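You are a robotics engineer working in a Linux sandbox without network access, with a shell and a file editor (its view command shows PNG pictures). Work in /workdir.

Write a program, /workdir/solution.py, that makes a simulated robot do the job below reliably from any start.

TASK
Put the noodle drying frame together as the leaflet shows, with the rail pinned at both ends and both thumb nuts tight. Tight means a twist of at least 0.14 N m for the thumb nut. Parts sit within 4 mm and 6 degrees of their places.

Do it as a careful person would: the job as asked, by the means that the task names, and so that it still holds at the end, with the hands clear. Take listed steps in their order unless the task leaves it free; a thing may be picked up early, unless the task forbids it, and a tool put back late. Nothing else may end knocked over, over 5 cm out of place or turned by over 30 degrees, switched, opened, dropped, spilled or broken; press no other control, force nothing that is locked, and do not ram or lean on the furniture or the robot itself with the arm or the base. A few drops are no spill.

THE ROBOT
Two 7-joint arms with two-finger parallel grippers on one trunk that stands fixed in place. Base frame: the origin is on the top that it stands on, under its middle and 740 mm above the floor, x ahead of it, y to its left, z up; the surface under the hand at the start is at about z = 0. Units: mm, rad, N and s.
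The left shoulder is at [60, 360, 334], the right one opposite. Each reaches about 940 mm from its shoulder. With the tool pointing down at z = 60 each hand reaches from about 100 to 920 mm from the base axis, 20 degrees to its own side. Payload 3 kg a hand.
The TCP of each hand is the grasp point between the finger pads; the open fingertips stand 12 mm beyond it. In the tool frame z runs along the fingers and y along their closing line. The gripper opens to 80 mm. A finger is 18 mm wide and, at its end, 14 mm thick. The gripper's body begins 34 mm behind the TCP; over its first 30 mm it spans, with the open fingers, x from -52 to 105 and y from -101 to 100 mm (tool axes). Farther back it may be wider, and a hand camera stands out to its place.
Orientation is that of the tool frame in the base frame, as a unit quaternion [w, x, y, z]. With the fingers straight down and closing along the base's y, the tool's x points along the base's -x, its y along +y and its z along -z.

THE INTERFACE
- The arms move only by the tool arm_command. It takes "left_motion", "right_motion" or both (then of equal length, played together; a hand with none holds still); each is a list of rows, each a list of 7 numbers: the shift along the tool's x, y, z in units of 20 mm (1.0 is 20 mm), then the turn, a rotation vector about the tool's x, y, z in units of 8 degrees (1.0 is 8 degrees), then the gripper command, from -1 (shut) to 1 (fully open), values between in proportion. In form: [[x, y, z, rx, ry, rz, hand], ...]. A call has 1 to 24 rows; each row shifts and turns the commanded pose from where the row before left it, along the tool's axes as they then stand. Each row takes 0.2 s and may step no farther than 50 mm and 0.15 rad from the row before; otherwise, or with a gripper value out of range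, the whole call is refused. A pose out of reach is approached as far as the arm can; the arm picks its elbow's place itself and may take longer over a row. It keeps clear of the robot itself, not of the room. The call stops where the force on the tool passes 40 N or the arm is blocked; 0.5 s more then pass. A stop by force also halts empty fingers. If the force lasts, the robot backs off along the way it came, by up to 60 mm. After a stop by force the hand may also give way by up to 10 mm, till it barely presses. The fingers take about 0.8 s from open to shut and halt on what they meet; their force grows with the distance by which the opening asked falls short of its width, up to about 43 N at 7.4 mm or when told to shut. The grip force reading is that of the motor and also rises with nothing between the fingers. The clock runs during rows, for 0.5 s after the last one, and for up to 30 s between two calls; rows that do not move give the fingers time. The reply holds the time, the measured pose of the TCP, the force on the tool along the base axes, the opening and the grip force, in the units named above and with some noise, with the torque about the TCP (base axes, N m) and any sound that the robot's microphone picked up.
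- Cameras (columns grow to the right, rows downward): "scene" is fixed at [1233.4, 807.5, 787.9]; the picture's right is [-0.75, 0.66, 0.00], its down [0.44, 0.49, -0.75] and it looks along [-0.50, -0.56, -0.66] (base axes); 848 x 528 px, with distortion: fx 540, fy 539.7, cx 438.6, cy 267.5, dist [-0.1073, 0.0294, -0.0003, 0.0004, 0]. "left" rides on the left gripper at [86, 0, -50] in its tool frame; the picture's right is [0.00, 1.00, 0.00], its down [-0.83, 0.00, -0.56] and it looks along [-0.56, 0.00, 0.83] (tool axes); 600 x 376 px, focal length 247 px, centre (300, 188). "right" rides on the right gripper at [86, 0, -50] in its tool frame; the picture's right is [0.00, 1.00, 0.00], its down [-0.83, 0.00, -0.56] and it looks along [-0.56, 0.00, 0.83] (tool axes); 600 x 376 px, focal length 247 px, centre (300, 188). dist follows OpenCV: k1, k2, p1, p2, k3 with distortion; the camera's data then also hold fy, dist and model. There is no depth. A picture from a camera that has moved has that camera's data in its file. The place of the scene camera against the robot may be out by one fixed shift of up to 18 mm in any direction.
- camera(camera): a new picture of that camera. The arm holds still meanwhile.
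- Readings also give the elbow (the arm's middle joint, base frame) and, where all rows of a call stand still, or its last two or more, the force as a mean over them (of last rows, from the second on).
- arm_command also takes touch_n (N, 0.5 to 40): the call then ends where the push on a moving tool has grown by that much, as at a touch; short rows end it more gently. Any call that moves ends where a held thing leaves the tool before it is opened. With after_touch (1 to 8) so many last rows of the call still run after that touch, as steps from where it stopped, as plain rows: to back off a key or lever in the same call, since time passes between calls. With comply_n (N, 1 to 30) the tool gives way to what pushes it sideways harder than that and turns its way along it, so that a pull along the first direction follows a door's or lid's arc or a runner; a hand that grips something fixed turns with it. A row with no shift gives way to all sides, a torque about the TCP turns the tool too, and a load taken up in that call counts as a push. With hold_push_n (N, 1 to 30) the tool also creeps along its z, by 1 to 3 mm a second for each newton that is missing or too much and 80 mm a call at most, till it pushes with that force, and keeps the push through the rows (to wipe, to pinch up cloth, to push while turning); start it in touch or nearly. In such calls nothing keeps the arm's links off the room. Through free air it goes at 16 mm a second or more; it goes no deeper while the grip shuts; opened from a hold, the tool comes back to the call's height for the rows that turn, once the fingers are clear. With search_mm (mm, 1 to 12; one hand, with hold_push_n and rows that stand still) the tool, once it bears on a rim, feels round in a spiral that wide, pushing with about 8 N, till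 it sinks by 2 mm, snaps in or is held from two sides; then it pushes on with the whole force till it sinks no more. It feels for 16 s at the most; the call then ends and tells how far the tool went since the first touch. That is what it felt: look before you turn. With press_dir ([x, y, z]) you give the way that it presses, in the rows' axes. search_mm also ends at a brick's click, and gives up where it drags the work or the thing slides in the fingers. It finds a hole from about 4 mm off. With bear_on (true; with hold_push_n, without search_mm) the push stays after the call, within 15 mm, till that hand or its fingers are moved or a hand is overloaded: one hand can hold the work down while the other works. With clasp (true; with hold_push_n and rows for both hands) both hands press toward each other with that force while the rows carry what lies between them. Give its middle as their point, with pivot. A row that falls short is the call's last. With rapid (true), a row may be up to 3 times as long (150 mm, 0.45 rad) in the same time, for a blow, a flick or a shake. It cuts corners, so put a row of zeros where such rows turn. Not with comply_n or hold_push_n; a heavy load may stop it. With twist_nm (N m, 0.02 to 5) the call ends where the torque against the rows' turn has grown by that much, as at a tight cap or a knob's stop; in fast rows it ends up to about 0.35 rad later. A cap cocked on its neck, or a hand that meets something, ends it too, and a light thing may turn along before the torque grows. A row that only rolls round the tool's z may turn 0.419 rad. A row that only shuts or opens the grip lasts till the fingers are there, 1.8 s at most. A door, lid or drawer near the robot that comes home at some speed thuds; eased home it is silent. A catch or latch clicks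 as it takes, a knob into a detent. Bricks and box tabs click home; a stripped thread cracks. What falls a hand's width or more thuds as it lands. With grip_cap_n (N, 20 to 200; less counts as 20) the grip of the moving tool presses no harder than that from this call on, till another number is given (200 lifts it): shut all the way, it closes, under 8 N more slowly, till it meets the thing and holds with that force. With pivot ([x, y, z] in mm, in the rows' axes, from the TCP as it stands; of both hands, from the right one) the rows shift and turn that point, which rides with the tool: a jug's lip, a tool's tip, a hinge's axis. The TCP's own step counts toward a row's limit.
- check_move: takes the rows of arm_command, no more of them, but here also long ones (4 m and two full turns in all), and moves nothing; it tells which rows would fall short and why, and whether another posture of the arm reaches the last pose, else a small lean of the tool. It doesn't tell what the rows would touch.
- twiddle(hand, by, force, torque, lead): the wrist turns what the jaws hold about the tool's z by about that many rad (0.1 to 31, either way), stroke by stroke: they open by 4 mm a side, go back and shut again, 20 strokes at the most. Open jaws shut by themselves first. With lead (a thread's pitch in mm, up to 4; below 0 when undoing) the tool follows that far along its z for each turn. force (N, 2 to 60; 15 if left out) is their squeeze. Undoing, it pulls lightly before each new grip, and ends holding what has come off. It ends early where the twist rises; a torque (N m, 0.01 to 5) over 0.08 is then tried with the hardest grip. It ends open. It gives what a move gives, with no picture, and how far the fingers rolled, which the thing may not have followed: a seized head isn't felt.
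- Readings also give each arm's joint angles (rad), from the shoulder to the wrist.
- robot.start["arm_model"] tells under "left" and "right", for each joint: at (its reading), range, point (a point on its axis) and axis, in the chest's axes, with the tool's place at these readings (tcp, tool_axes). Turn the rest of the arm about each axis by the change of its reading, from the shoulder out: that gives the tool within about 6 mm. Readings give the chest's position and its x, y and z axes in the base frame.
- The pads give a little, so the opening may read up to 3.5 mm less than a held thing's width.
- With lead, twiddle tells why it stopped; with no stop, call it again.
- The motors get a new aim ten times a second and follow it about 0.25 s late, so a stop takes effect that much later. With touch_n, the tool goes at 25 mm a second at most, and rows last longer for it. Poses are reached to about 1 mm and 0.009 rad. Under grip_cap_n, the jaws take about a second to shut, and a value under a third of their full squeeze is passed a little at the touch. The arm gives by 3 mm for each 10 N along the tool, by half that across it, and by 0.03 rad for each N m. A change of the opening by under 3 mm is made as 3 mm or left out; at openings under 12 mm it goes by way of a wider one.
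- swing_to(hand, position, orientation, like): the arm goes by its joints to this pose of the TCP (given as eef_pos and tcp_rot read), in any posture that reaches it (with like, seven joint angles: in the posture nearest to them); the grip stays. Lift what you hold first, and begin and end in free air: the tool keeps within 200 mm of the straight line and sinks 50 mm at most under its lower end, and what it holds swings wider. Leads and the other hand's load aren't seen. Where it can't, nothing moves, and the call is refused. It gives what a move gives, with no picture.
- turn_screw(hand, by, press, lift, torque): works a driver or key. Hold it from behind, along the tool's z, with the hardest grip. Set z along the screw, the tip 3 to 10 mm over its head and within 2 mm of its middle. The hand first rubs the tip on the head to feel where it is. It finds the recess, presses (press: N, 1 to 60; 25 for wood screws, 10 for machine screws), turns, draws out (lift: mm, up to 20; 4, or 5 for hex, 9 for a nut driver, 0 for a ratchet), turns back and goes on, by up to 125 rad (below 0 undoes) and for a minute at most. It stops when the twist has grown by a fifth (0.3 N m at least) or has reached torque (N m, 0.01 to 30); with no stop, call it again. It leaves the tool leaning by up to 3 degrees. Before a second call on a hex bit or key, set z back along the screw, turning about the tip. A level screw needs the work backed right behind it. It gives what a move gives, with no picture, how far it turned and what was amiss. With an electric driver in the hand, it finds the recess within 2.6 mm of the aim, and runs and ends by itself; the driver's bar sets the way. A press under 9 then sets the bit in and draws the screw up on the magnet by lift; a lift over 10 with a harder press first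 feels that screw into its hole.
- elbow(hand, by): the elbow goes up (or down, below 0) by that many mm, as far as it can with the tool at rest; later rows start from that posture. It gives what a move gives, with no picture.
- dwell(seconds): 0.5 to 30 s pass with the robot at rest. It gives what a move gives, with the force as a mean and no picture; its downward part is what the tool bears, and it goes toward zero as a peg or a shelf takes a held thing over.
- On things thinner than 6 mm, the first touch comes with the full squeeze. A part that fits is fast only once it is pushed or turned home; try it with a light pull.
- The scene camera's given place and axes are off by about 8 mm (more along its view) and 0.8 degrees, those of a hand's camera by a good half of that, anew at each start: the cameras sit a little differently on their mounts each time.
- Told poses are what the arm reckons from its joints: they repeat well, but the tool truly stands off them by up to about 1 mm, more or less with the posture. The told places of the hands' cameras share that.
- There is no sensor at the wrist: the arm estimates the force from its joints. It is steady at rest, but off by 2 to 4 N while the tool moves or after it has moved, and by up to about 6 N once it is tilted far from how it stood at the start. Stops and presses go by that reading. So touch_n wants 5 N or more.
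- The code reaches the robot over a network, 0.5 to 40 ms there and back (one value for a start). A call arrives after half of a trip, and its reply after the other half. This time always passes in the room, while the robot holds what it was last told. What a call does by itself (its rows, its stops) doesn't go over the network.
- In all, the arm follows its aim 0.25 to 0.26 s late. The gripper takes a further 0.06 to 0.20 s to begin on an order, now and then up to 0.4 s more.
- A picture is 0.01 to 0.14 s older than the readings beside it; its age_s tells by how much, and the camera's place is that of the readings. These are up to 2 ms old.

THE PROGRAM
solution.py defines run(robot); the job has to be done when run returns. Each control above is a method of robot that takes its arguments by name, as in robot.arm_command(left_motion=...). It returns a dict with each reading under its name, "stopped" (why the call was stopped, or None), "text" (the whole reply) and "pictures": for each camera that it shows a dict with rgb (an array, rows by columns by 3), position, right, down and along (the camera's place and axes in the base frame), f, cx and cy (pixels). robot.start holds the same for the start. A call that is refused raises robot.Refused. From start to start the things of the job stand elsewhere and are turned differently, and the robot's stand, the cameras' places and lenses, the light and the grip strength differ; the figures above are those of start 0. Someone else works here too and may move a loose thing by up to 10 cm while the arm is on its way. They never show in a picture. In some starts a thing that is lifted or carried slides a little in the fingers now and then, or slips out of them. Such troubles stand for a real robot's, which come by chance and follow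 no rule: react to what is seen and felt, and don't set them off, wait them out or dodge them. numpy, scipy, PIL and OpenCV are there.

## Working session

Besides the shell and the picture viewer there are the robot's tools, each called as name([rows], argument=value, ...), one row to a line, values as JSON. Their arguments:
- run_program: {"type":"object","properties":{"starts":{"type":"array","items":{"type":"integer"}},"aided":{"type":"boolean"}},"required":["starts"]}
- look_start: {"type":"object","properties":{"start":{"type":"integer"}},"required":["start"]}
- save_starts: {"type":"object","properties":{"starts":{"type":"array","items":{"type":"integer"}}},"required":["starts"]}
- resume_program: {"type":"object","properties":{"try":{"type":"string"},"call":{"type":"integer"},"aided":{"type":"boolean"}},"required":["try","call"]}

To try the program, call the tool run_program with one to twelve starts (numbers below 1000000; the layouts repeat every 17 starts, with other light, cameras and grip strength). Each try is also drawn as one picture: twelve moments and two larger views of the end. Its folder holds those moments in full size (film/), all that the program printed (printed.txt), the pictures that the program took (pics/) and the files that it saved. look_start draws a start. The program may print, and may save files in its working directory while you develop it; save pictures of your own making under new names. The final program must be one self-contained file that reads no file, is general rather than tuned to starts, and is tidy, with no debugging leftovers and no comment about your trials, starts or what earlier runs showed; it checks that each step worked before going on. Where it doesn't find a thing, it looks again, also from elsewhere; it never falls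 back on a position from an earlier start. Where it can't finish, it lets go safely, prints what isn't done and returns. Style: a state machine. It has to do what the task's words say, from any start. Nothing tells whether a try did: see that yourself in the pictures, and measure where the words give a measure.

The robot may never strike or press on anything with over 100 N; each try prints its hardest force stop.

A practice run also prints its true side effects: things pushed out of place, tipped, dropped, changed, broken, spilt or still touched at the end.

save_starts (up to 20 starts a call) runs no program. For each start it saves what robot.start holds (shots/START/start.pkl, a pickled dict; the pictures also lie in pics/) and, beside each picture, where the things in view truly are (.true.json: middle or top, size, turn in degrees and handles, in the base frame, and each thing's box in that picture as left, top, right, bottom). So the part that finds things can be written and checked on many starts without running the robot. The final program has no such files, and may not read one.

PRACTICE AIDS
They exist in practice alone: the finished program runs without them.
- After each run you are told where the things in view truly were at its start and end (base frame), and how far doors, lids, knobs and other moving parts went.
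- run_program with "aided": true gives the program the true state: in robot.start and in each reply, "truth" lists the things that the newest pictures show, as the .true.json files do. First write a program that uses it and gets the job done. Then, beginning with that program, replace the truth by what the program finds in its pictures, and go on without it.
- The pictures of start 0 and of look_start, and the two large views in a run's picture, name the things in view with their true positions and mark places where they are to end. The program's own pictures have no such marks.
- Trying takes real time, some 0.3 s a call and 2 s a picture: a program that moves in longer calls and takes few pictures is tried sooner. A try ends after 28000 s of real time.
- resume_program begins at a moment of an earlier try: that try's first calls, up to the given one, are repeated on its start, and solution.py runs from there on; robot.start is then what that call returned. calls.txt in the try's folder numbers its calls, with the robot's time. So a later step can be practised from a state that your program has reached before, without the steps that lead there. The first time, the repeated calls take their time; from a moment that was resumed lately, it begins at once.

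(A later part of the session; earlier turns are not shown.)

run_program(starts=[1026,1027,1028,1029,1030,1031,1032,1033,1034,1035,1036,1037], aided=false)

```text
start 1026: the program ran to its end; ended at 1502 s after 823 calls; force stops 0; side effects: none; picture: runs/051_start1026/film.png
truly, at the start (base frame, mm): frame plank middle [643.0, 164.0, 14.0], turned 97.0 degrees; frame upright middle [672.0, 366.0, 8.0], turned 5.0 degrees; notched arm middle [682.0, 545.0, 11.0], turned 95.0 degrees; locking pin middle [860.0, 127.0, 24.0], turned 61.0 degrees; frame upright middle [703.0, 453.0, 8.0], turned -3.0 degrees; notched arm middle [523.0, 675.0, 11.0], turned -136.0 degrees; locking pin middle [813.0, 303.0, 24.0], turned 20.0 degrees; frame rail middle [755.0, 142.0, 10.0], turned 89.0 degrees; drying rod middle [657.0, -324.0, 16.0], turned 178.0 degrees; drying rod middle [659.0, -284.0, 16.0], turned 178.0 degrees; drying rod middle [661.0, -240.0, 16.0], turned 178.0 degrees; drying rod middle [663.0, -198.0, 16.0], turned 178.0 degrees; drying rod middle [665.0, -156.0, 16.0], turned 178.0 degrees; drying rod middle [666.0, -114.0, 16.0], turned 178.0 degrees; thumb nut middle [822.0, -23.0, 8.0], turned 51.0 degrees; thumb nut middle [806.0, 98.0, 8.0], turned 103.0 degrees
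truly, at the end (base frame, mm): frame plank middle [643.0, 165.0, 14.0], turned 97.0 degrees; frame upright middle [657.0, 51.0, 118.0], turned -82.0 degrees; notched arm middle [657.0, 51.0, 209.0], turned 97.0 degrees; locking pin middle [659.0, 31.0, 101.0], turned 85.0 degrees; frame upright middle [629.0, 280.0, 118.0], turned -83.0 degrees; notched arm middle [629.0, 280.0, 209.0], turned 97.0 degrees; locking pin middle [626.0, 297.0, 101.0], turned 3.0 degrees; frame rail middle [643.0, 163.0, 97.0], turned 97.0 degrees; drying rod middle [551.0, 154.0, 217.0], turned -83.0 degrees; drying rod middle [611.0, 162.0, 217.0], turned -83.0 degrees; drying rod middle [704.0, 174.0, 217.0], turned -83.0 degrees; drying rod middle [581.0, 159.0, 217.0], turned -83.0 degrees; drying rod middle [674.0, 168.0, 217.0], turned -83.0 degrees; drying rod middle [734.0, 178.0, 217.0], turned -83.0 degrees; thumb nut middle [657.0, 51.0, 228.0], turned 178.0 degrees; thumb nut middle [629.0, 280.0, 228.0], turned -156.0 degrees
Trouble: the fingers missed the nut.
The frame is together.

start 1027: the program ran to its end; ended at 1301 s after 701 calls; force stops 0; side effects: none; picture: runs/051_start1027/film.png
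truly, at the start (base frame, mm): frame plank middle [642.0, 236.0, 14.0], turned 95.0 degrees; frame upright middle [706.0, 456.0, 8.0], turned 8.0 degrees; notched arm middle [563.0, 627.0, 11.0], turned -87.0 degrees; locking pin middle [834.0, 284.0, 26.0], turned 88.0 degrees; frame upright middle [663.0, 536.0, 8.0], turned -1.0 degrees; notched arm middle [743.0, 758.0, 11.0], turned -51.0 degrees; locking pin middle [850.0, 431.0, 24.0], turned -169.0 degrees; frame rail middle [743.0, 231.0, 10.0], turned 89.0 degrees; drying rod middle [660.0, -216.0, 16.0], turned 164.0 degrees; drying rod middle [671.0, -178.0, 16.0], turned 164.0 degrees; drying rod middle [684.0, -136.0, 16.0], turned 164.0 degrees; drying rod middle [696.0, -95.0, 16.0], turned 164.0 degrees; drying rod middle [708.0, -55.0, 16.0], turned 164.0 degrees; drying rod middle [720.0, -15.0, 16.0], turned 164.0 degrees; thumb nut middle [790.0, 115.0, 8.0], turned 39.0 degrees; thumb nut middle [833.0, 179.0, 8.0], turned -165.0 degrees
truly, at the end (base frame, mm): frame plank middle [643.0, 236.0, 14.0], turned 95.0 degrees; frame upright middle [633.0, 351.0, 118.0], turned -85.0 degrees; notched arm middle [653.0, 121.0, 209.0], turned -85.0 degrees; locking pin middle [654.0, 101.0, 101.0], turned -101.0 degrees; frame upright middle [653.0, 121.0, 118.0], turned -85.0 degrees; notched arm middle [633.0, 351.0, 209.0], turned -85.0 degrees; locking pin middle [631.0, 368.0, 101.0], turned 163.0 degrees; frame rail middle [643.0, 234.0, 97.0], turned -85.0 degrees; drying rod middle [550.0, 229.0, 217.0], turned -85.0 degrees; drying rod middle [581.0, 230.0, 217.0], turned -85.0 degrees; drying rod middle [675.0, 239.0, 217.0], turned -85.0 degrees; drying rod middle [705.0, 240.0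, 217.0], turned -85.0 degrees; drying rod middle [734.0, 243.0, 217.0], turned 95.0 degrees; drying rod middle [612.0, 232.0, 217.0], turned 95.0 degrees; thumb nut middle [633.0, 351.0, 228.0], turned 58.0 degrees; thumb nut middle [653.0, 121.0, 228.0], turned 170.0 degrees
The frame is together.

start 1028: the program ran to its end; ended at 1274 s after 680 calls; force stops 0; side effects: none; picture: runs/051_start1028/film.png
truly, at the start (base frame, mm): frame plank middle [623.0, 222.0, 14.0], turned 98.0 degrees; frame upright middle [690.0, 470.0, 8.0], turned 3.0 degrees; notched arm middle [649.0, 626.0, 11.0], turned 88.0 degrees; locking pin middle [832.0, 237.0, 24.0], turned 133.0 degrees; frame upright middle [711.0, 539.0, 8.0], turned 3.0 degrees; notched arm middle [619.0, 743.0, 11.0], turned -86.0 degrees; locking pin middle [858.0, 438.0, 24.0], turned 147.0 degrees; frame rail middle [745.0, 251.0, 10.0], turned 92.0 degrees; drying rod middle [714.0, -210.0, 16.0], turned -167.0 degrees; drying rod middle [705.0, -171.0, 16.0], turned -167.0 degrees; drying rod middle [696.0, -128.0, 16.0], turned -167.0 degrees; drying rod middle [686.0, -87.0, 16.0], turned -167.0 degrees; drying rod middle [677.0, -46.0, 16.0], turned -167.0 degrees; drying rod middle [668.0, -5.0, 16.0], turned -167.0 degrees; thumb nut middle [820.0, 77.0, 8.0], turned -46.0 degrees; thumb nut middle [860.0, 169.0, 8.0], turned -103.0 degrees
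truly, at the end (base frame, mm): frame plank middle [623.0, 223.0, 14.0], turned 98.0 degrees; frame upright middle [638.0, 109.0, 118.0], turned -82.0 degrees; notched arm middle [638.0, 109.0, 209.0], turned 98.0 degrees; locking pin middle [640.0, 89.0, 101.0], turned -53.0 degrees; frame upright middle [607.0, 337.0, 118.0], turned -82.0 degrees; notched arm middle [607.0, 338.0, 209.0], turned -82.0 degrees; locking pin middle [604.0, 354.0, 101.0], turned 105.0 degrees; frame rail middle [623.0, 221.0, 97.0], turned 98.0 degrees; drying rod middle [591.0, 219.0, 217.0], turned -82.0 degrees; drying rod middle [561.0, 214.0, 217.0], turned -82.0 degrees; drying rod middle [654.0, 229.0, 217.0], turned -82.0 degrees; drying rod middle [684.0, 230.0, 217.0], turned -82.0 degrees; drying rod middle [714.0, 236.0, 217.0], turned -82.0 degrees; drying rod middle [532.0, 211.0, 217.0], turned 97.0 degrees; thumb nut middle [638.0, 109.0, 228.0], turned 5.0 degrees; thumb nut middle [607.0, 337.0, 228.0], turned -11.0 degrees
The frame is together.

start 1029: the program ran to its end; ended at 1246 s after 656 calls; force stops 0; side effects: none; picture: runs/051_start1029/film.png
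truly, at the start (base frame, mm): frame plank middle [660.0, 153.0, 14.0], turned -88.0 degrees; frame upright middle [730.0, 363.0, 8.0], turned 9.0 degrees; notched arm middle [638.0, 688.0, 11.0], turned -97.0 degrees; locking pin middle [829.0, 216.0, 26.0], turned 88.0 degrees; frame upright middle [722.0, 441.0, 8.0], turned 6.0 degrees; notched arm middle [722.0, 567.0, 11.0], turned -82.0 degrees; locking pin middle [793.0, 221.0, 24.0], turned -88.0 degrees; frame rail middle [750.0, 150.0, 10.0], turned 90.0 degrees; drying rod middle [711.0, -301.0, 16.0], turned -172.0 degrees; drying rod middle [705.0, -262.0, 16.0], turned -172.0 degrees; drying rod middle [698.0, -218.0, 16.0], turned -172.0 degrees; drying rod middle [692.0, -176.0, 16.0], turned -172.0 degrees; drying rod middle [686.0, -135.0, 16.0], turned -172.0 degrees; drying rod middle [680.0, -93.0, 16.0], turned -172.0 degrees; thumb nut middle [838.0, 78.0, 8.0], turned 150.0 degrees; thumb nut middle [791.0, 160.0, 8.0], turned 80.0 degrees
truly, at the end (base frame, mm): frame plank middle [662.0, 153.0, 14.0], turned -88.0 degrees; frame upright middle [665.0, 38.0, 118.0], turned -89.0 degrees; notched arm middle [665.0, 38.0, 209.0], turned -88.0 degrees; locking pin middle [666.0, 19.0, 101.0], turned 152.0 degrees; frame upright middle [658.0, 268.0, 118.0], turned -89.0 degrees; notched arm middle [658.0, 268.0, 209.0], turned -88.0 degrees; locking pin middle [657.0, 287.0, 101.0], turned -92.0 degrees; frame rail middle [662.0, 153.0, 97.0], turned 92.0 degrees; drying rod middle [629.0, 152.0, 217.0], turned -88.0 degrees; drying rod middle [569.0, 150.0, 217.0], turned -88.0 degrees; drying rod middle [693.0, 153.0, 217.0], turned -88.0 degrees; drying rod middle [599.0, 151.0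, 217.0], turned -88.0 degrees; drying rod middle [754.0, 156.0, 217.0], turned -88.0 degrees; drying rod middle [724.0, 154.0, 217.0], turned -88.0 degrees; thumb nut middle [665.0, 38.0, 228.0], turned -133.0 degrees; thumb nut middle [658.0, 268.0, 228.0], turned 129.0 degrees
The frame is together.

start 1030: the program ran to its end; ended at 1247 s after 671 calls; force stops 0; side effects: none; picture: runs/051_start1030/film.png
truly, at the start (base frame, mm): frame plank middle [640.0, 273.0, 14.0], turned 93.0 degrees; frame upright middle [658.0, 476.0, 8.0], turned -2.0 degrees; notched arm middle [725.0, 629.0, 11.0], turned 98.0 degrees; locking pin middle [834.0, 208.0, 24.0], turned 168.0 degrees; frame upright middle [698.0, 556.0, 8.0], turned 6.0 degrees; notched arm middle [680.0, 787.0, 11.0], turned -85.0 degrees; locking pin middle [871.0, 313.0, 24.0], turned -140.0 degrees; frame rail middle [741.0, 250.0, 10.0], turned 87.0 degrees; drying rod middle [668.0, -209.0, 16.0], turned -163.0 degrees; drying rod middle [657.0, -171.0, 16.0], turned -163.0 degrees; drying rod middle [643.0, -129.0, 16.0], turned -163.0 degrees; drying rod middle [631.0, -89.0, 16.0], turned -163.0 degrees; drying rod middle [618.0, -49.0, 16.0], turned -163.0 degrees; drying rod middle [606.0, -9.0, 16.0], turned -163.0 degrees; thumb nut middle [834.0, 107.0, 8.0], turned 89.0 degrees; thumb nut middle [808.0, 156.0, 8.0], turned -57.0 degrees
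truly, at the end (base frame, mm): frame plank middle [640.0, 273.0, 14.0], turned 93.0 degrees; frame upright middle [634.0, 388.0, 118.0], turned -88.0 degrees; notched arm middle [634.0, 387.0, 209.0], turned 93.0 degrees; locking pin middle [633.0, 405.0, 101.0], turned 161.0 degrees; frame upright middle [645.0, 158.0, 118.0], turned -87.0 degrees; notched arm middle [645.0, 157.0, 209.0], turned -87.0 degrees; locking pin middle [646.0, 138.0, 101.0], turned 23.0 degrees; frame rail middle [640.0, 271.0, 97.0], turned 93.0 degrees; drying rod middle [548.0, 267.0, 217.0], turned 93.0 degrees; drying rod middle [578.0, 271.0, 217.0], turned -87.0 degrees; drying rod middle [671.0, 273.0, 217.0], turned -87.0 degrees; drying rod middle [608.0, 271.0, 217.0], turned 93.0 degrees; drying rod middle [701.0, 275.0, 217.0], turned -87.0 degrees; drying rod middle [731.0, 277.0, 217.0], turned -87.0 degrees; thumb nut middle [634.0, 388.0, 228.0], turned 129.0 degrees; thumb nut middle [645.0, 158.0, 228.0], turned -55.0 degrees
The frame is together.

start 1031: the program ran to its end; ended at 1558 s after 837 calls; force stops 0; side effects: none; picture: runs/051_start1031/film.png
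truly, at the start (base frame, mm): frame plank middle [647.0, 83.0, 14.0], turned -86.0 degrees; frame upright middle [642.0, 308.0, 8.0], turned 0.0 degrees; notched arm middle [753.0, 458.0, 11.0], turned -89.0 degrees; locking pin middle [849.0, 233.0, 26.0], turned 106.0 degrees; frame upright middle [757.0, 394.0, 8.0], turned 3.0 degrees; notched arm middle [669.0, 616.0, 11.0], turned 43.0 degrees; locking pin middle [787.0, 290.0, 24.0], turned -64.0 degrees; frame rail middle [750.0, 100.0, 10.0], turned 90.0 degrees; drying rod middle [718.0, -365.0, 16.0], turned -168.0 degrees; drying rod middle [709.0, -326.0, 16.0], turned -168.0 degrees; drying rod middle [700.0, -283.0, 16.0], turned -168.0 degrees; drying rod middle [691.0, -242.0, 16.0], turned -168.0 degrees; drying rod middle [682.0, -201.0, 16.0], turned -168.0 degrees; drying rod middle [673.0, -160.0, 16.0], turned -168.0 degrees; thumb nut middle [840.0, -12.0, 8.0], turned 130.0 degrees; thumb nut middle [792.0, 96.0, 8.0], turned 104.0 degrees
truly, at the end (base frame, mm): frame plank middle [647.0, 83.0, 14.0], turned -86.0 degrees; frame upright middle [640.0, 198.0, 118.0], turned -87.0 degrees; notched arm middle [655.0, -32.0, 209.0], turned -86.0 degrees; locking pin middle [657.0, -51.0, 101.0], turned 10.0 degrees; frame upright middle [655.0, -32.0, 118.0], turned 94.0 degrees; notched arm middle [640.0, 198.0, 209.0], turned -86.0 degrees; locking pin middle [638.0, 216.0, 101.0], turned -111.0 degrees; frame rail middle [648.0, 83.0, 97.0], turned 94.0 degrees; drying rod middle [556.0, 76.0, 217.0], turned -86.0 degrees; drying rod middle [679.0, 85.0, 217.0], turned -86.0 degrees; drying rod middle [616.0, 81.0, 217.0], turned -86.0 degrees; drying rod middle [709.0, 88.0,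 217.0], turned -86.0 degrees; drying rod middle [586.0, 79.0, 217.0], turned -86.0 degrees; drying rod middle [740.0, 91.0, 217.0], turned -86.0 degrees; thumb nut middle [640.0, 198.0, 228.0], turned -100.0 degrees; thumb nut middle [655.0, -32.0, 228.0], turned -9.0 degrees
Trouble: the rail has slipped out of the fingers.
Trouble: the nut has slipped out of the fingers.
Trouble: the rod has slipped out of the fingers.
The frame is together.

start 1032: the program ran to its end; ended at 1280 s after 688 calls; force stops 0; side effects: none; picture: runs/051_start1032/film.png
truly, at the start (base frame, mm): frame plank middle [573.0, 166.0, 14.0], turned -102.0 degrees; frame upright middle [693.0, 375.0, 8.0], turned 9.0 degrees; notched arm middle [702.0, 519.0, 11.0], turned 88.0 degrees; locking pin middle [777.0, 228.0, 24.0], turned -174.0 degrees; frame upright middle [690.0, 448.0, 8.0], turned 3.0 degrees; notched arm middle [701.0, 713.0, 11.0], turned 139.0 degrees; locking pin middle [856.0, 272.0, 26.0], turned -103.0 degrees; frame rail middle [712.0, 152.0, 10.0], turned 98.0 degrees; drying rod middle [711.0, -284.0, 16.0], turned -161.0 degrees; drying rod middle [698.0, -247.0, 16.0], turned -161.0 degrees; drying rod middle [683.0, -205.0, 16.0], turned -161.0 degrees; drying rod middle [670.0, -165.0, 16.0], turned -161.0 degrees; drying rod middle [656.0, -125.0, 16.0], turned -161.0 degrees; drying rod middle [643.0, -86.0, 16.0], turned -161.0 degrees; thumb nut middle [825.0, 0.0, 8.0], turned -94.0 degrees; thumb nut middle [778.0, 141.0, 8.0], turned -17.0 degrees
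truly, at the end (base frame, mm): frame plank middle [574.0, 166.0, 14.0], turned -102.0 degrees; frame upright middle [599.0, 278.0, 118.0], turned -103.0 degrees; notched arm middle [599.0, 278.0, 209.0], turned 78.0 degrees; locking pin middle [603.0, 296.0, 101.0], turned 172.0 degrees; frame upright middle [550.0, 53.0, 118.0], turned -102.0 degrees; notched arm middle [550.0, 54.0, 209.0], turned 78.0 degrees; locking pin middle [546.0, 35.0, 101.0], turned 49.0 degrees; frame rail middle [574.0, 165.0, 97.0], turned 78.0 degrees; drying rod middle [544.0, 174.0, 217.0], turned -102.0 degrees; drying rod middle [515.0, 180.0, 217.0], turned -102.0 degrees; drying rod middle [485.0, 184.0, 217.0], turned -102.0 degrees; drying rod middle [606.0, 159.0, 217.0], turned 78.0 degrees; drying rod middle [664.0, 146.0, 217.0], turned 78.0 degrees; drying rod middle [636.0, 153.0, 217.0], turned -102.0 degrees; thumb nut middle [550.0, 53.0, 228.0], turned 150.0 degrees; thumb nut middle [599.0, 278.0, 228.0], turned -5.0 degrees
Trouble: no hand can get at the rod in the frame.
Trouble: no hand can get at the rod in the frame.
Trouble: no hand can get at the rod in the frame.
Trouble: no hand can get at the rod in the frame.
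Not done: rod

start 1033: the program ran to its end; ended at 1289 s after 698 calls; force stops 0; side effects: none; picture: runs/051_start1033/film.png
truly, at the start (base frame, mm): frame plank middle [636.0, 103.0, 14.0], turned 81.0 degrees; frame upright middle [772.0, 321.0, 8.0], turned 11.0 degrees; notched arm middle [612.0, 532.0, 11.0], turned -92.0 degrees; locking pin middle [757.0, 119.0, 24.0], turned -170.0 degrees; frame upright middle [716.0, 415.0, 8.0], turned -5.0 degrees; notched arm middle [735.0, 643.0, 11.0], turned -64.0 degrees; locking pin middle [752.0, 237.0, 24.0], turned -6.0 degrees; frame rail middle [800.0, 100.0, 10.0], turned 90.0 degrees; drying rod middle [681.0, -325.0, 16.0], turned 172.0 degrees; drying rod middle [687.0, -286.0, 16.0], turned 172.0 degrees; drying rod middle [693.0, -242.0, 16.0], turned 172.0 degrees; drying rod middle [699.0, -201.0, 16.0], turned 172.0 degrees; drying rod middle [705.0, -159.0, 16.0], turned 172.0 degrees; drying rod middle [711.0, -118.0, 16.0], turned 172.0 degrees; thumb nut middle [854.0, -29.0, 8.0], turned -12.0 degrees; thumb nut middle [893.0, 72.0, 8.0], turned 74.0 degrees
truly, at the end (base frame, mm): frame plank middle [638.0, 102.0, 14.0], turned 81.0 degrees; frame upright middle [657.0, 215.0, 118.0], turned -100.0 degrees; notched arm middle [619.0, -12.0, 209.0], turned -100.0 degrees; locking pin middle [616.0, -31.0, 101.0], turned 22.0 degrees; frame upright middle [619.0, -12.0, 118.0], turned -100.0 degrees; notched arm middle [657.0, 215.0, 209.0], turned -99.0 degrees; frame rail middle [638.0, 101.0, 97.0], turned 81.0 degrees; drying rod middle [670.0, 96.0, 217.0], turned -99.0 degrees; drying rod middle [700.0, 92.0, 217.0], turned -99.0 degrees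; drying rod middle [607.0, 106.0, 217.0], turned -99.0 degrees; drying rod middle [577.0, 111.0, 217.0], turned -99.0 degrees; drying rod middle [729.0, 85.0, 217.0], turned -99.0 degrees; drying rod middle [547.0, 116.0, 217.0], turned -99.0 degrees; thumb nut middle [619.0, -12.0, 228.0], turned -89.0 degrees; thumb nut middle [657.0, 215.0, 228.0], turned -79.0 degrees
Trouble: the nut has slipped out of the fingers.
The frame is together.

start 1034: the program ran to its end; ended at 1349 s after 728 calls; force stops 0; side effects: none; picture: runs/051_start1034/film.png
truly, at the start (base frame, mm): frame plank middle [582.0, 142.0, 14.0], turned 92.0 degrees; frame upright middle [734.0, 365.0, 8.0], turned -7.0 degrees; notched arm middle [568.0, 539.0, 11.0], turned 92.0 degrees; locking pin middle [885.0, 132.0, 24.0], turned -113.0 degrees; frame upright middle [658.0, 458.0, 8.0], turned 0.0 degrees; notched arm middle [617.0, 662.0, 11.0], turned 99.0 degrees; locking pin middle [751.0, 210.0, 24.0], turned -61.0 degrees; frame rail middle [687.0, 142.0, 10.0], turned 90.0 degrees; drying rod middle [706.0, -294.0, 16.0], turned -175.0 degrees; drying rod middle [702.0, -255.0, 16.0], turned -175.0 degrees; drying rod middle [698.0, -211.0, 16.0], turned -175.0 degrees; drying rod middle [694.0, -169.0, 16.0], turned -175.0 degrees; drying rod middle [690.0, -127.0, 16.0], turned -175.0 degrees; drying rod middle [686.0, -85.0, 16.0], turned -175.0 degrees; thumb nut middle [776.0, 14.0, 8.0], turned 101.0 degrees; thumb nut middle [849.0, 68.0, 8.0], turned -87.0 degrees
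truly, at the end (base frame, mm): frame plank middle [583.0, 142.0, 14.0], turned 92.0 degrees; frame upright middle [587.0, 27.0, 118.0], turned -88.0 degrees; notched arm middle [587.0, 26.0, 209.0], turned 92.0 degrees; locking pin middle [587.0, 9.0, 101.0], turned 13.0 degrees; frame upright middle [579.0, 257.0, 118.0], turned -88.0 degrees; notched arm middle [579.0, 257.0, 209.0], turned 92.0 degrees; locking pin middle [578.0, 276.0, 101.0], turned -60.0 degrees; frame rail middle [583.0, 142.0, 97.0], turned 92.0 degrees; drying rod middle [675.0, 145.0, 217.0], turned -88.0 degrees; drying rod middle [521.0, 140.0, 217.0], turned -88.0 degrees; drying rod middle [645.0, 143.0, 217.0], turned 92.0 degrees; drying rod middle [550.0, 141.0, 217.0], turned -88.0 degrees; drying rod middle [614.0, 144.0, 217.0], turned -88.0 degrees; drying rod middle [491.0, 139.0, 217.0], turned 92.0 degrees; thumb nut middle [587.0, 27.0, 228.0], turned 139.0 degrees; thumb nut middle [579.0, 257.0, 228.0], turned 50.0 degrees
The frame is together.

start 1035: the program ran to its end; ended at 1280 s after 699 calls; force stops 0; side effects: none; picture: runs/051_start1035/film.png
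truly, at the start (base frame, mm): frame plank middle [567.0, 77.0, 14.0], turned 83.0 degrees; frame upright middle [690.0, 277.0, 8.0], turned 5.0 degrees; notched arm middle [714.0, 439.0, 11.0], turned 88.0 degrees; locking pin middle [801.0, 123.0, 26.0], turned 63.0 degrees; frame upright middle [742.0, 365.0, 8.0], turned 5.0 degrees; notched arm middle [754.0, 504.0, 11.0], turned 99.0 degrees; locking pin middle [832.0, 279.0, 24.0], turned -2.0 degrees; frame rail middle [724.0, 66.0, 10.0], turned 90.0 degrees; drying rod middle [694.0, -350.0, 16.0], turned 177.0 degrees; drying rod middle [696.0, -310.0, 16.0], turned 177.0 degrees; drying rod middle [698.0, -266.0, 16.0], turned 177.0 degrees; drying rod middle [701.0, -224.0, 16.0], turned 177.0 degrees; drying rod middle [703.0, -182.0, 16.0], turned 177.0 degrees; drying rod middle [706.0, -140.0, 16.0], turned 177.0 degrees; thumb nut middle [827.0, -57.0, 8.0], turned -59.0 degrees; thumb nut middle [773.0, -54.0, 8.0], turned -119.0 degrees
truly, at the end (base frame, mm): frame plank middle [569.0, 77.0, 14.0], turned 83.0 degrees; frame upright middle [584.0, 191.0, 118.0], turned -98.0 degrees; notched arm middle [584.0, 191.0, 209.0], turned 82.0 degrees; locking pin middle [588.0, 210.0, 101.0], turned 53.0 degrees; frame upright middle [554.0, -37.0, 118.0], turned -98.0 degrees; notched arm middle [555.0, -37.0, 209.0], turned 82.0 degrees; locking pin middle [551.0, -54.0, 101.0], turned 144.0 degrees; frame rail middle [569.0, 78.0, 97.0], turned 82.0 degrees; drying rod middle [602.0, 74.0, 217.0], turned -97.0 degrees; drying rod middle [660.0, 64.0, 217.0], turned -97.0 degrees; drying rod middle [631.0, 69.0, 217.0], turned -98.0 degrees; drying rod middle [508.0, 84.0, 217.0], turned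 -98.0 degrees; drying rod middle [538.0, 82.0, 217.0], turned -98.0 degrees; drying rod middle [478.0, 89.0, 217.0], turned -97.0 degrees; thumb nut middle [554.0, -37.0, 228.0], turned -126.0 degrees; thumb nut middle [584.0, 191.0, 228.0], turned -98.0 degrees
The frame is together.

start 1036: the program ran to its end; ended at 1490 s after 800 calls; force stops 0; side effects: none; picture: runs/051_start1036/film.png
truly, at the start (base frame, mm): frame plank middle [597.0, 170.0, 14.0], turned 77.0 degrees; frame upright middle [739.0, 376.0, 8.0], turned 6.0 degrees; notched arm middle [730.0, 539.0, 11.0], turned 92.0 degrees; locking pin middle [787.0, 90.0, 24.0], turned -112.0 degrees; frame upright middle [675.0, 454.0, 8.0], turned 5.0 degrees; notched arm middle [742.0, 645.0, 11.0], turned 120.0 degrees; locking pin middle [803.0, 301.0, 24.0], turned 145.0 degrees; frame rail middle [750.0, 150.0, 10.0], turned 90.0 degrees; drying rod middle [649.0, -326.0, 16.0], turned 178.0 degrees; drying rod middle [650.0, -286.0, 16.0], turned 178.0 degrees; drying rod middle [652.0, -242.0, 16.0], turned 178.0 degrees; drying rod middle [653.0, -200.0, 16.0], turned 178.0 degrees; drying rod middle [655.0, -158.0, 16.0], turned 178.0 degrees; drying rod middle [656.0, -116.0, 16.0], turned 178.0 degrees; thumb nut middle [723.0, -43.0, 8.0], turned -82.0 degrees; thumb nut middle [836.0, 60.0, 8.0], turned 5.0 degrees
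truly, at the end (base frame, mm): frame plank middle [598.0, 169.0, 14.0], turned 77.0 degrees; frame upright middle [625.0, 281.0, 118.0], turned -104.0 degrees; notched arm middle [625.0, 280.0, 209.0], turned 77.0 degrees; locking pin middle [568.0, 40.0, 101.0], turned -96.0 degrees; frame upright middle [571.0, 57.0, 118.0], turned -104.0 degrees; notched arm middle [572.0, 56.0, 209.0], turned 76.0 degrees; locking pin middle [630.0, 300.0, 101.0], turned 115.0 degrees; frame rail middle [599.0, 170.0, 97.0], turned 77.0 degrees; drying rod middle [539.0, 183.0, 217.0], turned -104.0 degrees; drying rod middle [660.0, 155.0, 217.0], turned -103.0 degrees; drying rod middle [509.0, 190.0, 217.0], turned -103.0 degrees; drying rod middle [630.0, 161.0, 217.0], turned -103.0 degrees; drying rod middle [567.0, 175.0, 217.0], turned -104.0 degrees; drying rod middle [689.0, 148.0, 217.0], turned -103.0 degrees; thumb nut middle [571.0, 57.0, 228.0], turned -50.0 degrees; thumb nut middle [625.0, 281.0, 228.0], turned 102.0 degrees
Trouble: the upright has slipped out of the fingers.
Trouble: the nut has slipped out of the fingers.
Trouble: the nut has slipped out of the fingers.
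The frame is together.

start 1037: the program ran to its end; ended at 1480 s after 810 calls; force stops 0; side effects: none; picture: runs/051_start1037/film.png
truly, at the start (base frame, mm): frame plank middle [641.0, 121.0, 14.0], turned 84.0 degrees; frame upright middle [718.0, 329.0, 8.0], turned 1.0 degrees; notched arm middle [669.0, 643.0, 11.0], turned 90.0 degrees; locking pin middle [787.0, 139.0, 9.0], turned -140.0 degrees; frame upright middle [710.0, 417.0, 8.0], turned 14.0 degrees; notched arm middle [657.0, 548.0, 11.0], turned 70.0 degrees; locking pin middle [833.0, 271.0, 24.0], turned -141.0 degrees; frame rail middle [750.0, 127.0, 10.0], turned 87.0 degrees; drying rod middle [611.0, -346.0, 16.0], turned 167.0 degrees; drying rod middle [620.0, -307.0, 16.0], turned 167.0 degrees; drying rod middle [631.0, -264.0, 16.0], turned 167.0 degrees; drying rod middle [640.0, -223.0, 16.0], turned 167.0 degrees; drying rod middle [650.0, -182.0, 16.0], turned 167.0 degrees; drying rod middle [659.0, -141.0, 16.0], turned 167.0 degrees; thumb nut middle [870.0, 23.0, 8.0], turned 16.0 degrees; thumb nut middle [838.0, 87.0, 8.0], turned 0.0 degrees
truly, at the end (base frame, mm): frame plank middle [642.0, 120.0, 14.0], turned 84.0 degrees; frame upright middle [630.0, 5.0, 118.0], turned -96.0 degrees; notched arm middle [629.0, 6.0, 209.0], turned 84.0 degrees; locking pin middle [627.0, -15.0, 101.0], turned -74.0 degrees; frame upright middle [655.0, 234.0, 118.0], turned -96.0 degrees; notched arm middle [655.0, 235.0, 209.0], turned 84.0 degrees; locking pin middle [657.0, 252.0, 101.0], turned -174.0 degrees; frame rail middle [642.0, 118.0, 97.0], turned 84.0 degrees; drying rod middle [611.0, 125.0, 217.0], turned -96.0 degrees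; drying rod middle [581.0, 126.0, 217.0], turned -96.0 degrees; drying rod middle [673.0, 116.0, 217.0], turned 84.0 degrees; drying rod middle [704.0, 113.0, 217.0], turned -96.0 degrees; drying rod middle [734.0, 109.0, 217.0], turned -96.0 degrees; drying rod middle [551.0, 131.0, 217.0], turned 84.0 degrees; thumb nut middle [655.0, 234.0, 228.0], turned 159.0 degrees; thumb nut middle [630.0, 5.0, 228.0], turned 98.0 degrees
Trouble: something has been moved.
The frame is together.
```

```bash
cd /workdir; cat t9_.py; cat t10_.py; cat runs/051_start1032/printed.txt; ls runs/051_start1032; tail -30 runs/051_start1032/calls.txt
```

```text
import numpy as np
D={
1000:((584,143,92),[(579,258,-88),(589,28,-89)],[(589,28,92),(579,258,92)],[(588,9)],(584,142,92),[(646,145,92),(676,147,-87),(615,144,-88),(552,141,-88),(522,139,-88),(492,138,92)],[(589,28),(579,258)]),
1001:((568,77,83),[(554,-37,-98),(583,191,-98)],[(554,-37,83),(583,191,83)],[(585,209),(551,-56)],(568,77,83),[(660,66,-97),(630,69,-97),(600,72,-97),(537,80,-97),(477,87,-97),(507,83,-97)],[(583,191),(554,-37)]),
1002:((598,170,77),[(624,282,-104),(572,58,-103)],[(624,282,76),(572,58,77)],[(568,39)],(598,170,77),[(538,185,-103),(509,191,-103),(629,163,-103),(567,178,-103),(688,150,-103),(658,156,77)],[(572,58),(624,282)]),
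1003:((642,120,84),[(655,235,-96),(629,6,-97)],[(629,6,83),(655,235,83)],[(628,-11),(658,255)],(643,122,83),[(704,113,-97),(674,116,-97),(581,126,-97),(611,125,-97),(733,109,-97),(550,131,-96)],[(629,6),(655,235)]),
1004:((631,128,84),[(619,14,-97),(643,242,-96)],[(619,13,84),(643,242,-96)],[(617,-6),(645,260)],(631,127,84),[(600,132,-96),(569,135,-96),(663,125,-96),(694,121,-96),(723,119,-96),(539,136,84)],[(619,14),(643,242)]),
1005:((645,156,82),[(661,270,-98),(629,42,-98)],[(629,42,-98),(661,271,82)],[(625,24),(663,289)],(645,157,82),[(677,150,82),(614,162,-98),(584,166,-98),(736,145,-98),(706,148,-98),(554,169,-98)],[(629,42),(661,270)]),
1006:((565,114,-94),[(573,229,-95),(556,-1,-94)],[(573,229,86),(556,-1,-94)],[(554,-20)],(564,113,-94),[(533,116,-94),(503,117,-94),(597,112,-94),(656,107,-94),(626,109,-94),(472,120,-94)],[(556,-1),(573,229)]),
1007:((386,-127,-84),[(397,-241,-85),(374,-12,-84)],[(375,-11,-84),(397,-241,-84)],[(373,7)],(386,-126,-84),[(447,-120,-84),(418,-121,-84),(354,-128,-84),(477,-118,96),(324,-131,-84),(294,-136,-84)],[(374,-12),(397,-241)]),
1008:((592,135,104),[(621,24,-76),(564,247,-76)],[(563,248,104),(621,24,104)],[(559,264),(626,4)],(593,133,104),[(623,144,104),(533,120,-76),(681,158,105),(652,151,-76),(561,128,104),(503,113,104)],[(564,247),(621,24)]),
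1009:((643,164,97),[(628,278,-83),(658,50,-83)],[(658,50,97),(628,278,97)],[(660,30)],(643,163,97),[(552,151,-83),(612,157,97),(705,170,97),(582,154,-83),(675,168,-83),(735,175,-83)],[(628,278),(658,50)]),
1010:((643,236,95),[(633,351,-86),(651,121,-85)],[(651,121,-86),(634,351,-86)],[(653,104),(631,371)],(642,238,-85),[(581,233,94),(611,235,-86),(675,240,-86),(734,244,-86),(705,242,-86),(550,229,94)],[(651,121),(633,351)]),
1011:((623,223,98),[(638,109,-82),(607,337,-82)],[(606,337,98),(638,108,-82)],[(641,89),(604,354)],(623,221,98),[(562,213,98),(532,210,-82),(683,232,-82),(713,237,-82),(654,227,-82),(591,218,-82)],[(638,109),(607,337)]),
}
for s,(pl,up,arm,pin,rail,rod,nut) in D.items():
    a=np.radians(pl[2]); R=np.array([[np.cos(a),np.sin(a)],[-np.sin(a),np.cos(a)]])
    def err(ps,goals): return max(min(np.linalg.norm(R@(np.array(p[:2])-pl[:2])-g) for g in goals) for p in ps)
    ang=max(abs((p[2]-pl[2]+90)%180-90) for p in up+arm+[rail]+rod)
    e=[(116,0),(-116,0)]
    print(s,'upright %.1f arm %.1f pin %.1f rail %.1f rod %.1f nut %.1f angle %d'%(err(up,e),err(arm,e),err(pin,[(134,0),(-134,0)]),err([rail],[(0,0)]),err(rod,[(0,y) for y in(-92,-62,-32,32,62,92)]),err(nut,e),ang))
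import glob,json,numpy as np,cv2
P={1000:(584,143,92),1002:(598,170,77),1006:(565,114,-94),1007:(386,-127,-84),1009:(643,164,97)}
rows=[]
for s,(x,y,a) in P.items():
    fs=[f for f in sorted(glob.glob(f'runs/049_start{s}/pics/*.png'),key=lambda f:int(f.split('/')[-1].split('_')[0])) if 'scene' not in f][-2:]
    row=[]
    for f in fs:
        c=json.load(open(f[:-3]+'json')); im=cv2.imread(f); u=np.array([np.cos(np.radians(a)),np.sin(np.radians(a)),0])
        ends=[np.array([x,y,112])+k*134*u for k in(1,-1)]; e=min(ends,key=lambda e:np.linalg.norm(e-c['position']))
        d=e-c['position']; z=d@c['along']; px=int(c['cx']+c['f']*(d@c['right'])/z); py=int(c['cy']+c['f']*(d@c['down'])/z)
        pad=cv2.copyMakeBorder(im,70,70,70,70,cv2.BORDER_CONSTANT); crop=cv2.resize(pad[py+10:py+130,px+10:px+130],(250,250),interpolation=cv2.INTER_CUBIC)
        cv2.putText(crop,f'{s} y={e[1]:.0f}',(4,18),0,0.6,(255,255,255),2); row.append(crop); print(s,f,e.round())
    rows.append(np.vstack(row))
cv2.imwrite('v/pins.png',np.hstack(rows))
Trouble: no hand can get at the rod in the frame.
Trouble: no hand can get at the rod in the frame.
Trouble: no hand can get at the rod in the frame.
Trouble: no hand can get at the rod in the frame.
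Not done: rod
calls.txt
film
film.png
pics
printed.txt
solution.py
659 1245.2 s arm_command
660 1247.3 s arm_command
661 1248.4 s arm_command
662 1250.0 s arm_command
663 1251.5 s arm_command
664 1251.5 s camera
665 1251.5 s camera
666 1253.2 s swing_to
667 1253.2 s camera
668 1253.3 s camera
669 1255.0 s arm_command
670 1257.8 s arm_command
671 1258.9 s arm_command
672 1261.0 s arm_command
673 1262.2 s arm_command
674 1263.7 s arm_command
675 1265.2 s arm_command
676 1265.2 s camera
677 1265.3 s camera
678 1267.4 s swing_to
679 1268.9 s swing_to
680 1268.9 s camera
681 1270.2 s swing_to
682 1271.5 s swing_to
683 1271.5 s camera
684 1271.5 s camera
685 1275.5 s dwell
686 1276.8 s swing_to
687 1278.2 s swing_to
688 1279.6 s swing_to
```

```bash
cd /workdir && sed -n 540,640p src/i_joining.py; ls src; cat src/j*.py src/k*.py 2>/dev/null | head -300
```

```text
a_geometry.py
b_shapes.py
c_fitting.py
d_finding.py
e_arm.py
f_hands.py
g_cell.py
h_picking.py
i_joining.py
j_job.py
# ----------------------------------------------------------------------------
# The job as a state machine: each state does one step and returns the next state
# ----------------------------------------------------------------------------

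class Job:
    PATIENCE = 8        # troubles in a row after which the job is given up
    STEPS = 400         # and states in all

    def __init__(self, robot):
        self.robot, self.place = robot, Workplace(robot)
        self.slots, self.slot, self.plan = [], None, None
        self.troubles, self.inspected = 0, False

    def run(self, state):
        for _ in range(self.STEPS):
            try:
                print('STATE',state.__name__,file=LOG)
                state = state()
            except (Trouble, self.robot.Refused) as trouble:
                print(f"Trouble: {trouble}.")
                print('TROUBLE',trouble,file=LOG)
                self.troubles += 1
                state = self.recover if self.troubles <= self.PATIENCE else None
            if not state:
                break
        self.finish()

    def holder(self):
        return next((hand for hand in self.place.hands.values() if hand.load), None)

    def survey(self):
        self.place.survey(self.troubles)
        self.slots, self.troubles = frame_slots(self.place.plank), 0
        return self.choose

    def choose(self):
        """Decides what is to be done next."""
        place, empty = self.place, [slot for slot in self.slots if not slot.part]
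        if self.holder():
            return self.join if self.slot in empty and self.troubles < 2 else self.put_aside
        if place.last_seen is not None or any(place.missing(slot.kind) for slot in empty):
            place.seek()
        self.slot = next((slot for slot in self.slots if slot.part and not slot.settled), None)
        if self.slot:
            return self.settle
        if not empty:
            return None if self.inspected else self.inspect
        self.plan = empty == self.slots and len(place.moved) < 10 and plan_fetching(place)
        if not self.plan:
            self.plan, self.slot = plan_step(place, [slot for slot in empty if slot.kind == empty[0].kind])
        print('PLAN',self.plan.part.kind,self.plan.hand.name,round(self.plan.cost,2),self.plan.part.local[:3,3],self.plan.grip is not None and six(self.plan.grip),self.plan.rest is not None and self.plan.rest[:3,3],'cpu',round(_time.process_time(),1),file=LOG)
        return self.push if self.plan.grip is None else self.pick

    def push(self):
        shove(self.place, self.plan)
        return self.choose

    def pick(self):
        pick_up(self.place, self.plan)
        return self.join if self.slot else self.relay

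    def relay(self):
        set_down(self.place, self.holder(), [self.plan.rest])
        return self.choose

    def put_aside(self):
        if self.holder():
            put_aside(self.place, self.holder())
        return self.choose

    def join(self):
        place, hand, slot = self.place, self.holder(), self.slot
        self.inspected = False
        place.park(place.other(hand))
        check_grip(place, hand, [place.picture(hand.name)])
        if slot.kind == "rail":
            thread_rail(place, hand, slot)
        else:
            lower_into(place, hand, slot)
            leave_in(place, hand, slot, hand.load, ENTRIES[slot.kind].end)
        self.troubles = 0
        return self.choose

    def settle(self):
        """Tightens a nut, which leaves the arm under it askew, or sets another part right."""
        self.inspected = False
        if self.slot.kind == "nut":
            tighten(self.place, self.slot)
            next(slot for slot in self.slots if slot.kind == "arm" and slot.host is self.slot.host).settled = False
        else:
            self.slot.settled = True
            self.slot.corrections += 1
            set_right(self.place, self.slot)
        self.troubles = 0
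        return self.choose

    def check_hands(self):
        """Gives up what has slipped out of the fingers, and opens them where they are shut on something else."""
        self.place.read(self.robot.dwell(seconds=1))
        for hand in self.place.hands.values():
            if hand.load and hand.gap < 3:
                self.place.forget(hand.load)
                hand.load = None
            elif hand.load:
                hand.held_width = min(hand.held_width, hand.gap + 3)
            elif hand.opening == 0 and hand.gap > 3:
                hand.set_fingers(hand.gap + 8)

    def recover(self):
        """Frees the hands after a trouble; then all is looked at afresh."""
        self.check_hands()
        if not self.slots:
            return self.survey
        self.place.unseen = Boxes()
        for hand in self.place.hands.values():
            if not hand.load and not hand.parked:
                self.place.back_off(hand)
        return self.inspect

    def inspect(self):
        """Looks the frame over and marks what has to be set right."""
        inspect_frame(self.place, self.slots)
        for slot in self.slots:
            allowed = ROD_ASTRAY if slot.kind == "rod" and slot.corrections < 2 else ASTRAY
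            if slot.part and length(slot.error()) > allowed and HANDLING[slot.kind].seated and slot.corrections < 4:
                print('ASTRAY',slot.kind,slot.error(),file=LOG)
                slot.settled = False
        self.inspected = True
        return self.choose

    def finish(self):
        """Puts down what is still held, clears the hands away and tells how far the job is done."""
        parking = [functools.partial(self.place.park, hand) for hand in self.place.hands.values()]
        for step in [self.check_hands, self.put_aside, *parking, self.put_aside, *parking]:
            try:
                step()
            except (Trouble, self.robot.Refused) as trouble:
                print(f"Trouble: {trouble}.")
        undone = [slot.kind for slot in self.slots if not (slot.part and slot.settled and length(slot.error()) < 4)]
        if undone or not self.slots:
            print("Not done:", ", ".join(undone) or "all of it")
        else:
            print("The frame is together." if self.inspected else "Not done: the last check of the frame")


def run(robot):
    job = Job(robot)
    job.run(job.survey)
```

```bash
cd /workdir && cat > t15_.py <<'E'
import numpy as np
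D={
1026:((643,165,97),[(657,51,-82),(629,280,-83)],[(657,51,97),(629,280,97)],[(659,31),(626,297)],(643,163,97),[(551,154,-83),(611,162,-83),(704,174,-83),(581,159,-83),(674,168,-83),(734,178,-83)],[(657,51),(629,280)]),
1027:((643,236,95),[(633,351,-85),(653,121,-85)],[(653,121,-85),(633,351,-85)],[(654,101),(631,368)],(643,234,-85),[(550,229,-85),(581,230,-85),(675,239,-85),(705,240,-85),(734,243,95),(612,232,95)],[(633,351),(653,121)]),
1028:((623,223,98),[(638,109,-82),(607,337,-82)],[(638,109,98),(607,338,-82)],[(640,89),(604,354)],(623,221,98),[(591,219,-82),(561,214,-82),(654,229,-82),(684,230,-82),(714,236,-82),(532,211,97)],[(638,109),(607,337)]),
1029:((662,153,-88),[(665,38,-89),(658,268,-89)],[(665,38,-88),(658,268,-88)],[(666,19),(657,287)],(662,153,92),[(629,152,-88),(569,150,-88),(693,153,-88),(599,151,-88),(754,156,-88),(724,154,-88)],[(665,38),(658,268)]),
1030:((640,273,93),[(634,388,-88),(645,158,-87)],[(634,387,93),(645,157,-87)],[(633,405),(646,138)],(640,271,93),[(548,267,93),(578,271,-87),(671,273,-87),(608,271,93),(701,275,-87),(731,277,-87)],[(634,388),(645,158)]),
1031:((647,83,-86),[(640,198,-87),(655,-32,94)],[(655,-32,-86),(640,198,-86)],[(657,-51),(638,216)],(648,83,94),[(556,76,-86),(679,85,-86),(616,81,-86),(709,88,-86),(586,79,-86),(740,91,-86)],[(640,198),(655,-32)]),
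1032:((574,166,-102),[(599,278,-103),(550,53,-102)],[(599,278,78),(550,54,78)],[(603,296),(546,35)],(574,165,78),[(544,174,-102),(515,180,-102),(485,184,-102),(606,159,78),(664,146,78),(636,153,-102)],[(550,53),(599,278)]),
1033:((638,102,81),[(657,215,-100),(619,-12,-100)],[(619,-12,-100),(657,215,-99)],[(616,-31)],(638,101,81),[(670,96,-99),(700,92,-99),(607,106,-99),(577,111,-99),(729,85,-99),(547,116,-99)],[(619,-12),(657,215)]),
1034:((583,142,92),[(587,27,-88),(579,257,-88)],[(587,26,92),(579,257,92)],[(587,9),(578,276)],(583,142,92),[(675,145,-88),(521,140,-88),(645,143,92),(550,141,-88),(614,144,-88),(491,139,92)],[(587,27),(579,257)]),
1035:((569,77,83),[(584,191,-98),(554,-37,-98)],[(584,191,82),(555,-37,82)],[(588,210),(551,-54)],(569,78,82),[(602,74,-97),(660,64,-97),(631,69,-98),(508,84,-98),(538,82,-98),(478,89,-97)],[(554,-37),(584,191)]),
1036:((598,169,77),[(625,281,-104),(571,57,-104)],[(625,280,77),(572,56,76)],[(568,40),(630,300)],(599,170,77),[(539,183,-104),(660,155,-103),(509,190,-103),(630,161,-103),(567,175,-104),(689,148,-103)],[(571,57),(625,281)]),
1037:((642,120,84),[(630,5,-96),(655,234,-96)],[(629,6,84),(655,235,84)],[(627,-15),(657,252)],(642,118,84),[(611,125,-96),(581,126,-96),(673,116,84),(704,113,-96),(734,109,-96),(551,131,84)],[(655,234),(630,5)]),
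}
for s,(pl,up,arm,pin,rail,rod,nut) in D.items():
    a=np.radians(pl[2]); R=np.array([[np.cos(a),np.sin(a)],[-np.sin(a),np.cos(a)]])
    def err(ps,goals): return max(min(np.linalg.norm(R@(np.array(p[:2])-pl[:2])-g) for g in goals) for p in ps)
    ang=max(abs((p[2]-pl[2]+90)%180-90) for p in up+arm+[rail]+rod)
    e=[(116,0),(-116,0)]
    print(s,'upright %.1f arm %.1f pin %.1f rail %.1f rod %.1f nut %.1f angle %d'%(err(up,e),err(arm,e),err(pin,[(134,0),(-134,0)]),err([rail],[(0,0)]),err(rod,[(0,y) for y in(-92,-62,-32,32,62,92)]),err(nut,e),ang))
    if s==1032: print([(R@(np.array(p[:2])-pl[:2])).round(1).tolist() for p in rod])
E
python3 t15_.py; grep -n "no hand can get at\|def set_right\|ROD_ASTRAY\|^ASTRAY" src/*.py; sed -n 1,80p src/i_joining.py
```

```text
1026 upright 1.1 arm 1.1 pin 1.2 rail 2.0 rod 1.8 nut 1.1 angle 1
1027 upright 0.6 arm 0.6 pin 1.7 rail 2.0 rod 1.7 nut 0.6 angle 0
1028 upright 1.4 arm 1.4 pin 2.1 rail 2.0 rod 1.7 nut 1.4 angle 1
1029 upright 1.4 arm 1.4 pin 0.7 rail 0.0 rod 1.5 nut 1.4 angle 1
1030 upright 1.4 arm 1.8 pin 1.8 rail 2.0 rod 1.9 nut 1.4 angle 1
1031 upright 1.3 arm 1.3 pin 0.8 rail 1.0 rod 2.0 nut 1.3 angle 1
1032 upright 1.7 arm 1.7 pin 1.6 rail 1.0 rod 2.0 nut 1.7 angle 1
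[[-1.6, -31.0], [-1.4, -60.6], [0.9, -90.8], [0.2, 32.8], [0.9, 92.2], [-0.2, 63.3]]
1033 upright 1.8 arm 1.8 pin 1.2 rail 1.0 rod 2.6 nut 1.8 angle 1
1034 upright 0.9 arm 0.9 pin 1.1 rail 0.0 rod 1.3 nut 0.9 angle 0
1035 upright 1.4 arm 1.4 pin 2.7 rail 1.0 rod 1.8 nut 1.4 angle 1
1036 upright 1.4 arm 2.2 pin 1.9 rail 1.4 rod 1.6 nut 1.4 angle 1
1037 upright 1.6 arm 1.6 pin 2.0 rail 2.0 rod 1.8 nut 1.6 angle 0
src/i_joining.py:37:ASTRAY = 2.4             # how far from its place a part is set right
src/i_joining.py:38:ROD_ASTRAY = 1.9         # the same for a rod, which is measured less well
src/i_joining.py:311:        raise NoRoom(f"no hand can get at the {slot.kind} in the frame")
src/i_joining.py:320:def set_right(place, slot):
src/j_job.py:124:            allowed = ROD_ASTRAY if slot.kind == "rod" and slot.corrections < 2 else ASTRAY
# ----------------------------------------------------------------------------
# Putting parts into the frame
# ----------------------------------------------------------------------------

# Leeway of the plank on the table and of each part in its place; only views of the whole frame move a rod along
PLAY = {
    "plank": (1.5, 1.5, 0.7, 0.05, 0.05, 0.4),
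    "upright": (0.4, 0.4, 0.4, 1, 1, 1),
    "rail": (1.5, 0.8, 0.5, 1, 0.3, 0.3),
    "pin": (0.5, 0.5, 0.5, 1, 1, 0.1),
    "arm": (0.4, 0.4, 0.4, 1, 1, 1.2),
    "nut": (0.3, 0.3, 1, 0.5, 0.5, 0.1),
    "rod": (0.01, 1.5, 1, 0.1, 0.4, 0.5),
}

# How far the parts that have more leeway than a fit takes up may have shifted between two looks
SLACK = {"plank": (24, 24, 0, 0, 0, 6), "upright": (0, 0, 0, 1.5, 2, 0), "rail": (5, 0, 0, 0, 0, 0),
         "arm": (0, 0, 0, 0, 0, 6)}

# Heights over the seat at which the part is looked at (hover), starts to go in (depth) and
# stops (end); peek: how far it is held aside at first to show its place; corner: the corner
# that goes in first, leaning by lean degrees, dip deep and aside by lead, before it is slid
# home and set straight
ENTRIES = {
    "upright": handling(hover=41, depth=TENON, end=0, peek=5, corner=(8, 15, -TENON), lean=11, dip=1.7, lead=-1.3),
    "arm": handling(hover=50, depth=20, end=0, peek=45, corner=(8.5, 10.5, 0), lean=11, dip=1.8, lead=1.3),
    "pin": handling(hover=42, depth=30, end=0, peek=20, corner=None),
    "nut": handling(hover=27, depth=15, end=6, peek=0, corner=None),
    "rod": handling(hover=34, depth=10, end=0, peek=0, corner=None),
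}
PIN_IN_HAND = (0.7, 0.3, 0.7, 0.25, 1.5, 0.25)                  # both pivot easily between the pads
RAIL_IN_HAND = (0.7, 0.2, 0.7, 0.1, 1.5, 0.1)
NUDGES = ((0, 0), (0, 0), (0, -1), (0, 1), (1, 0), (-1, 0))     # aims of one try after another
ARM_PLAY = 2.8           # how far an arm turns on its tenon, either way
PITCH = 1.0              # of the studs' thread
TIGHT = 0.22             # N m, the twist that the nuts are tightened with
ASTRAY = 2.4             # how far from its place a part is set right
ROD_ASTRAY = 1.9         # the same for a rod, which is measured less well
AWKWARD = 3.5            # cost of a plan that is worth avoiding
OUT_OF_REACH = 30.0      # and what it counts to have no plan at all
RAIL_SHORT = 22.0        # how far short of its place the rail's first stroke ends


class Slot:
    """A place in the frame: on which other place's part it sits, and where."""

    def __init__(self, kind, host, offset):
        self.kind, self.host, self.offset, self.part = kind, host, offset, None
        self.settled = False        # the part needs no more sliding or turning
        self.corrections = 0

    def seat(self):
        return self.host.part.world() @ self.offset

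    def goal(self):
        """Where the part is to be taken: a pin takes the rail along to the middle,
        and an arm that is on its upright turns that square."""
        if self.kind == "arm" and self.part:
            return self.host.seat() @ self.offset
        return self.seat() @ shift(-self.host.error()[0] if self.kind == "pin" else 0, 0, 0)

    def fill(self, part, offset=pose()):
        self.part = part
        part.attach(self.host.part, self.offset @ offset)

    def error(self):
        """How far the part stands from its place; a rod's height, which pictures overstate, counts by half."""
        return (inverse(self.offset) @ self.part.local)[:3, 3] * (1, 1, 0.5 if self.kind == "rod" else 1)


def frame_slots(plank):
    """The places in the leaflet's order."""
    base = SimpleNamespace(part=plank)
    uprights = [Slot("upright", base, shift(side * POST_X, 0, PLANK_TOP)) for side in both(1)]
    rail = Slot("rail", base, shift(0, 0, PLANK_TOP + WINDOW))
    height = PLANK_TOP + SHOULDER + NOTCH_FLOOR + ROD_RADIUS
    return (uprights + [rail] + [Slot("pin", rail, shift(side * PIN_X, 0, 8)) for side in both(1)]
            + [Slot("arm", host, shift(0, 0, SHOULDER)) for host in uprights]
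            + [Slot("nut", host, shift(0, 0, SHOULDER + ARM_TOP)) for host in uprights]
            + [Slot("rod", base, shift(0, y, height)) for y in NOTCHES])
```

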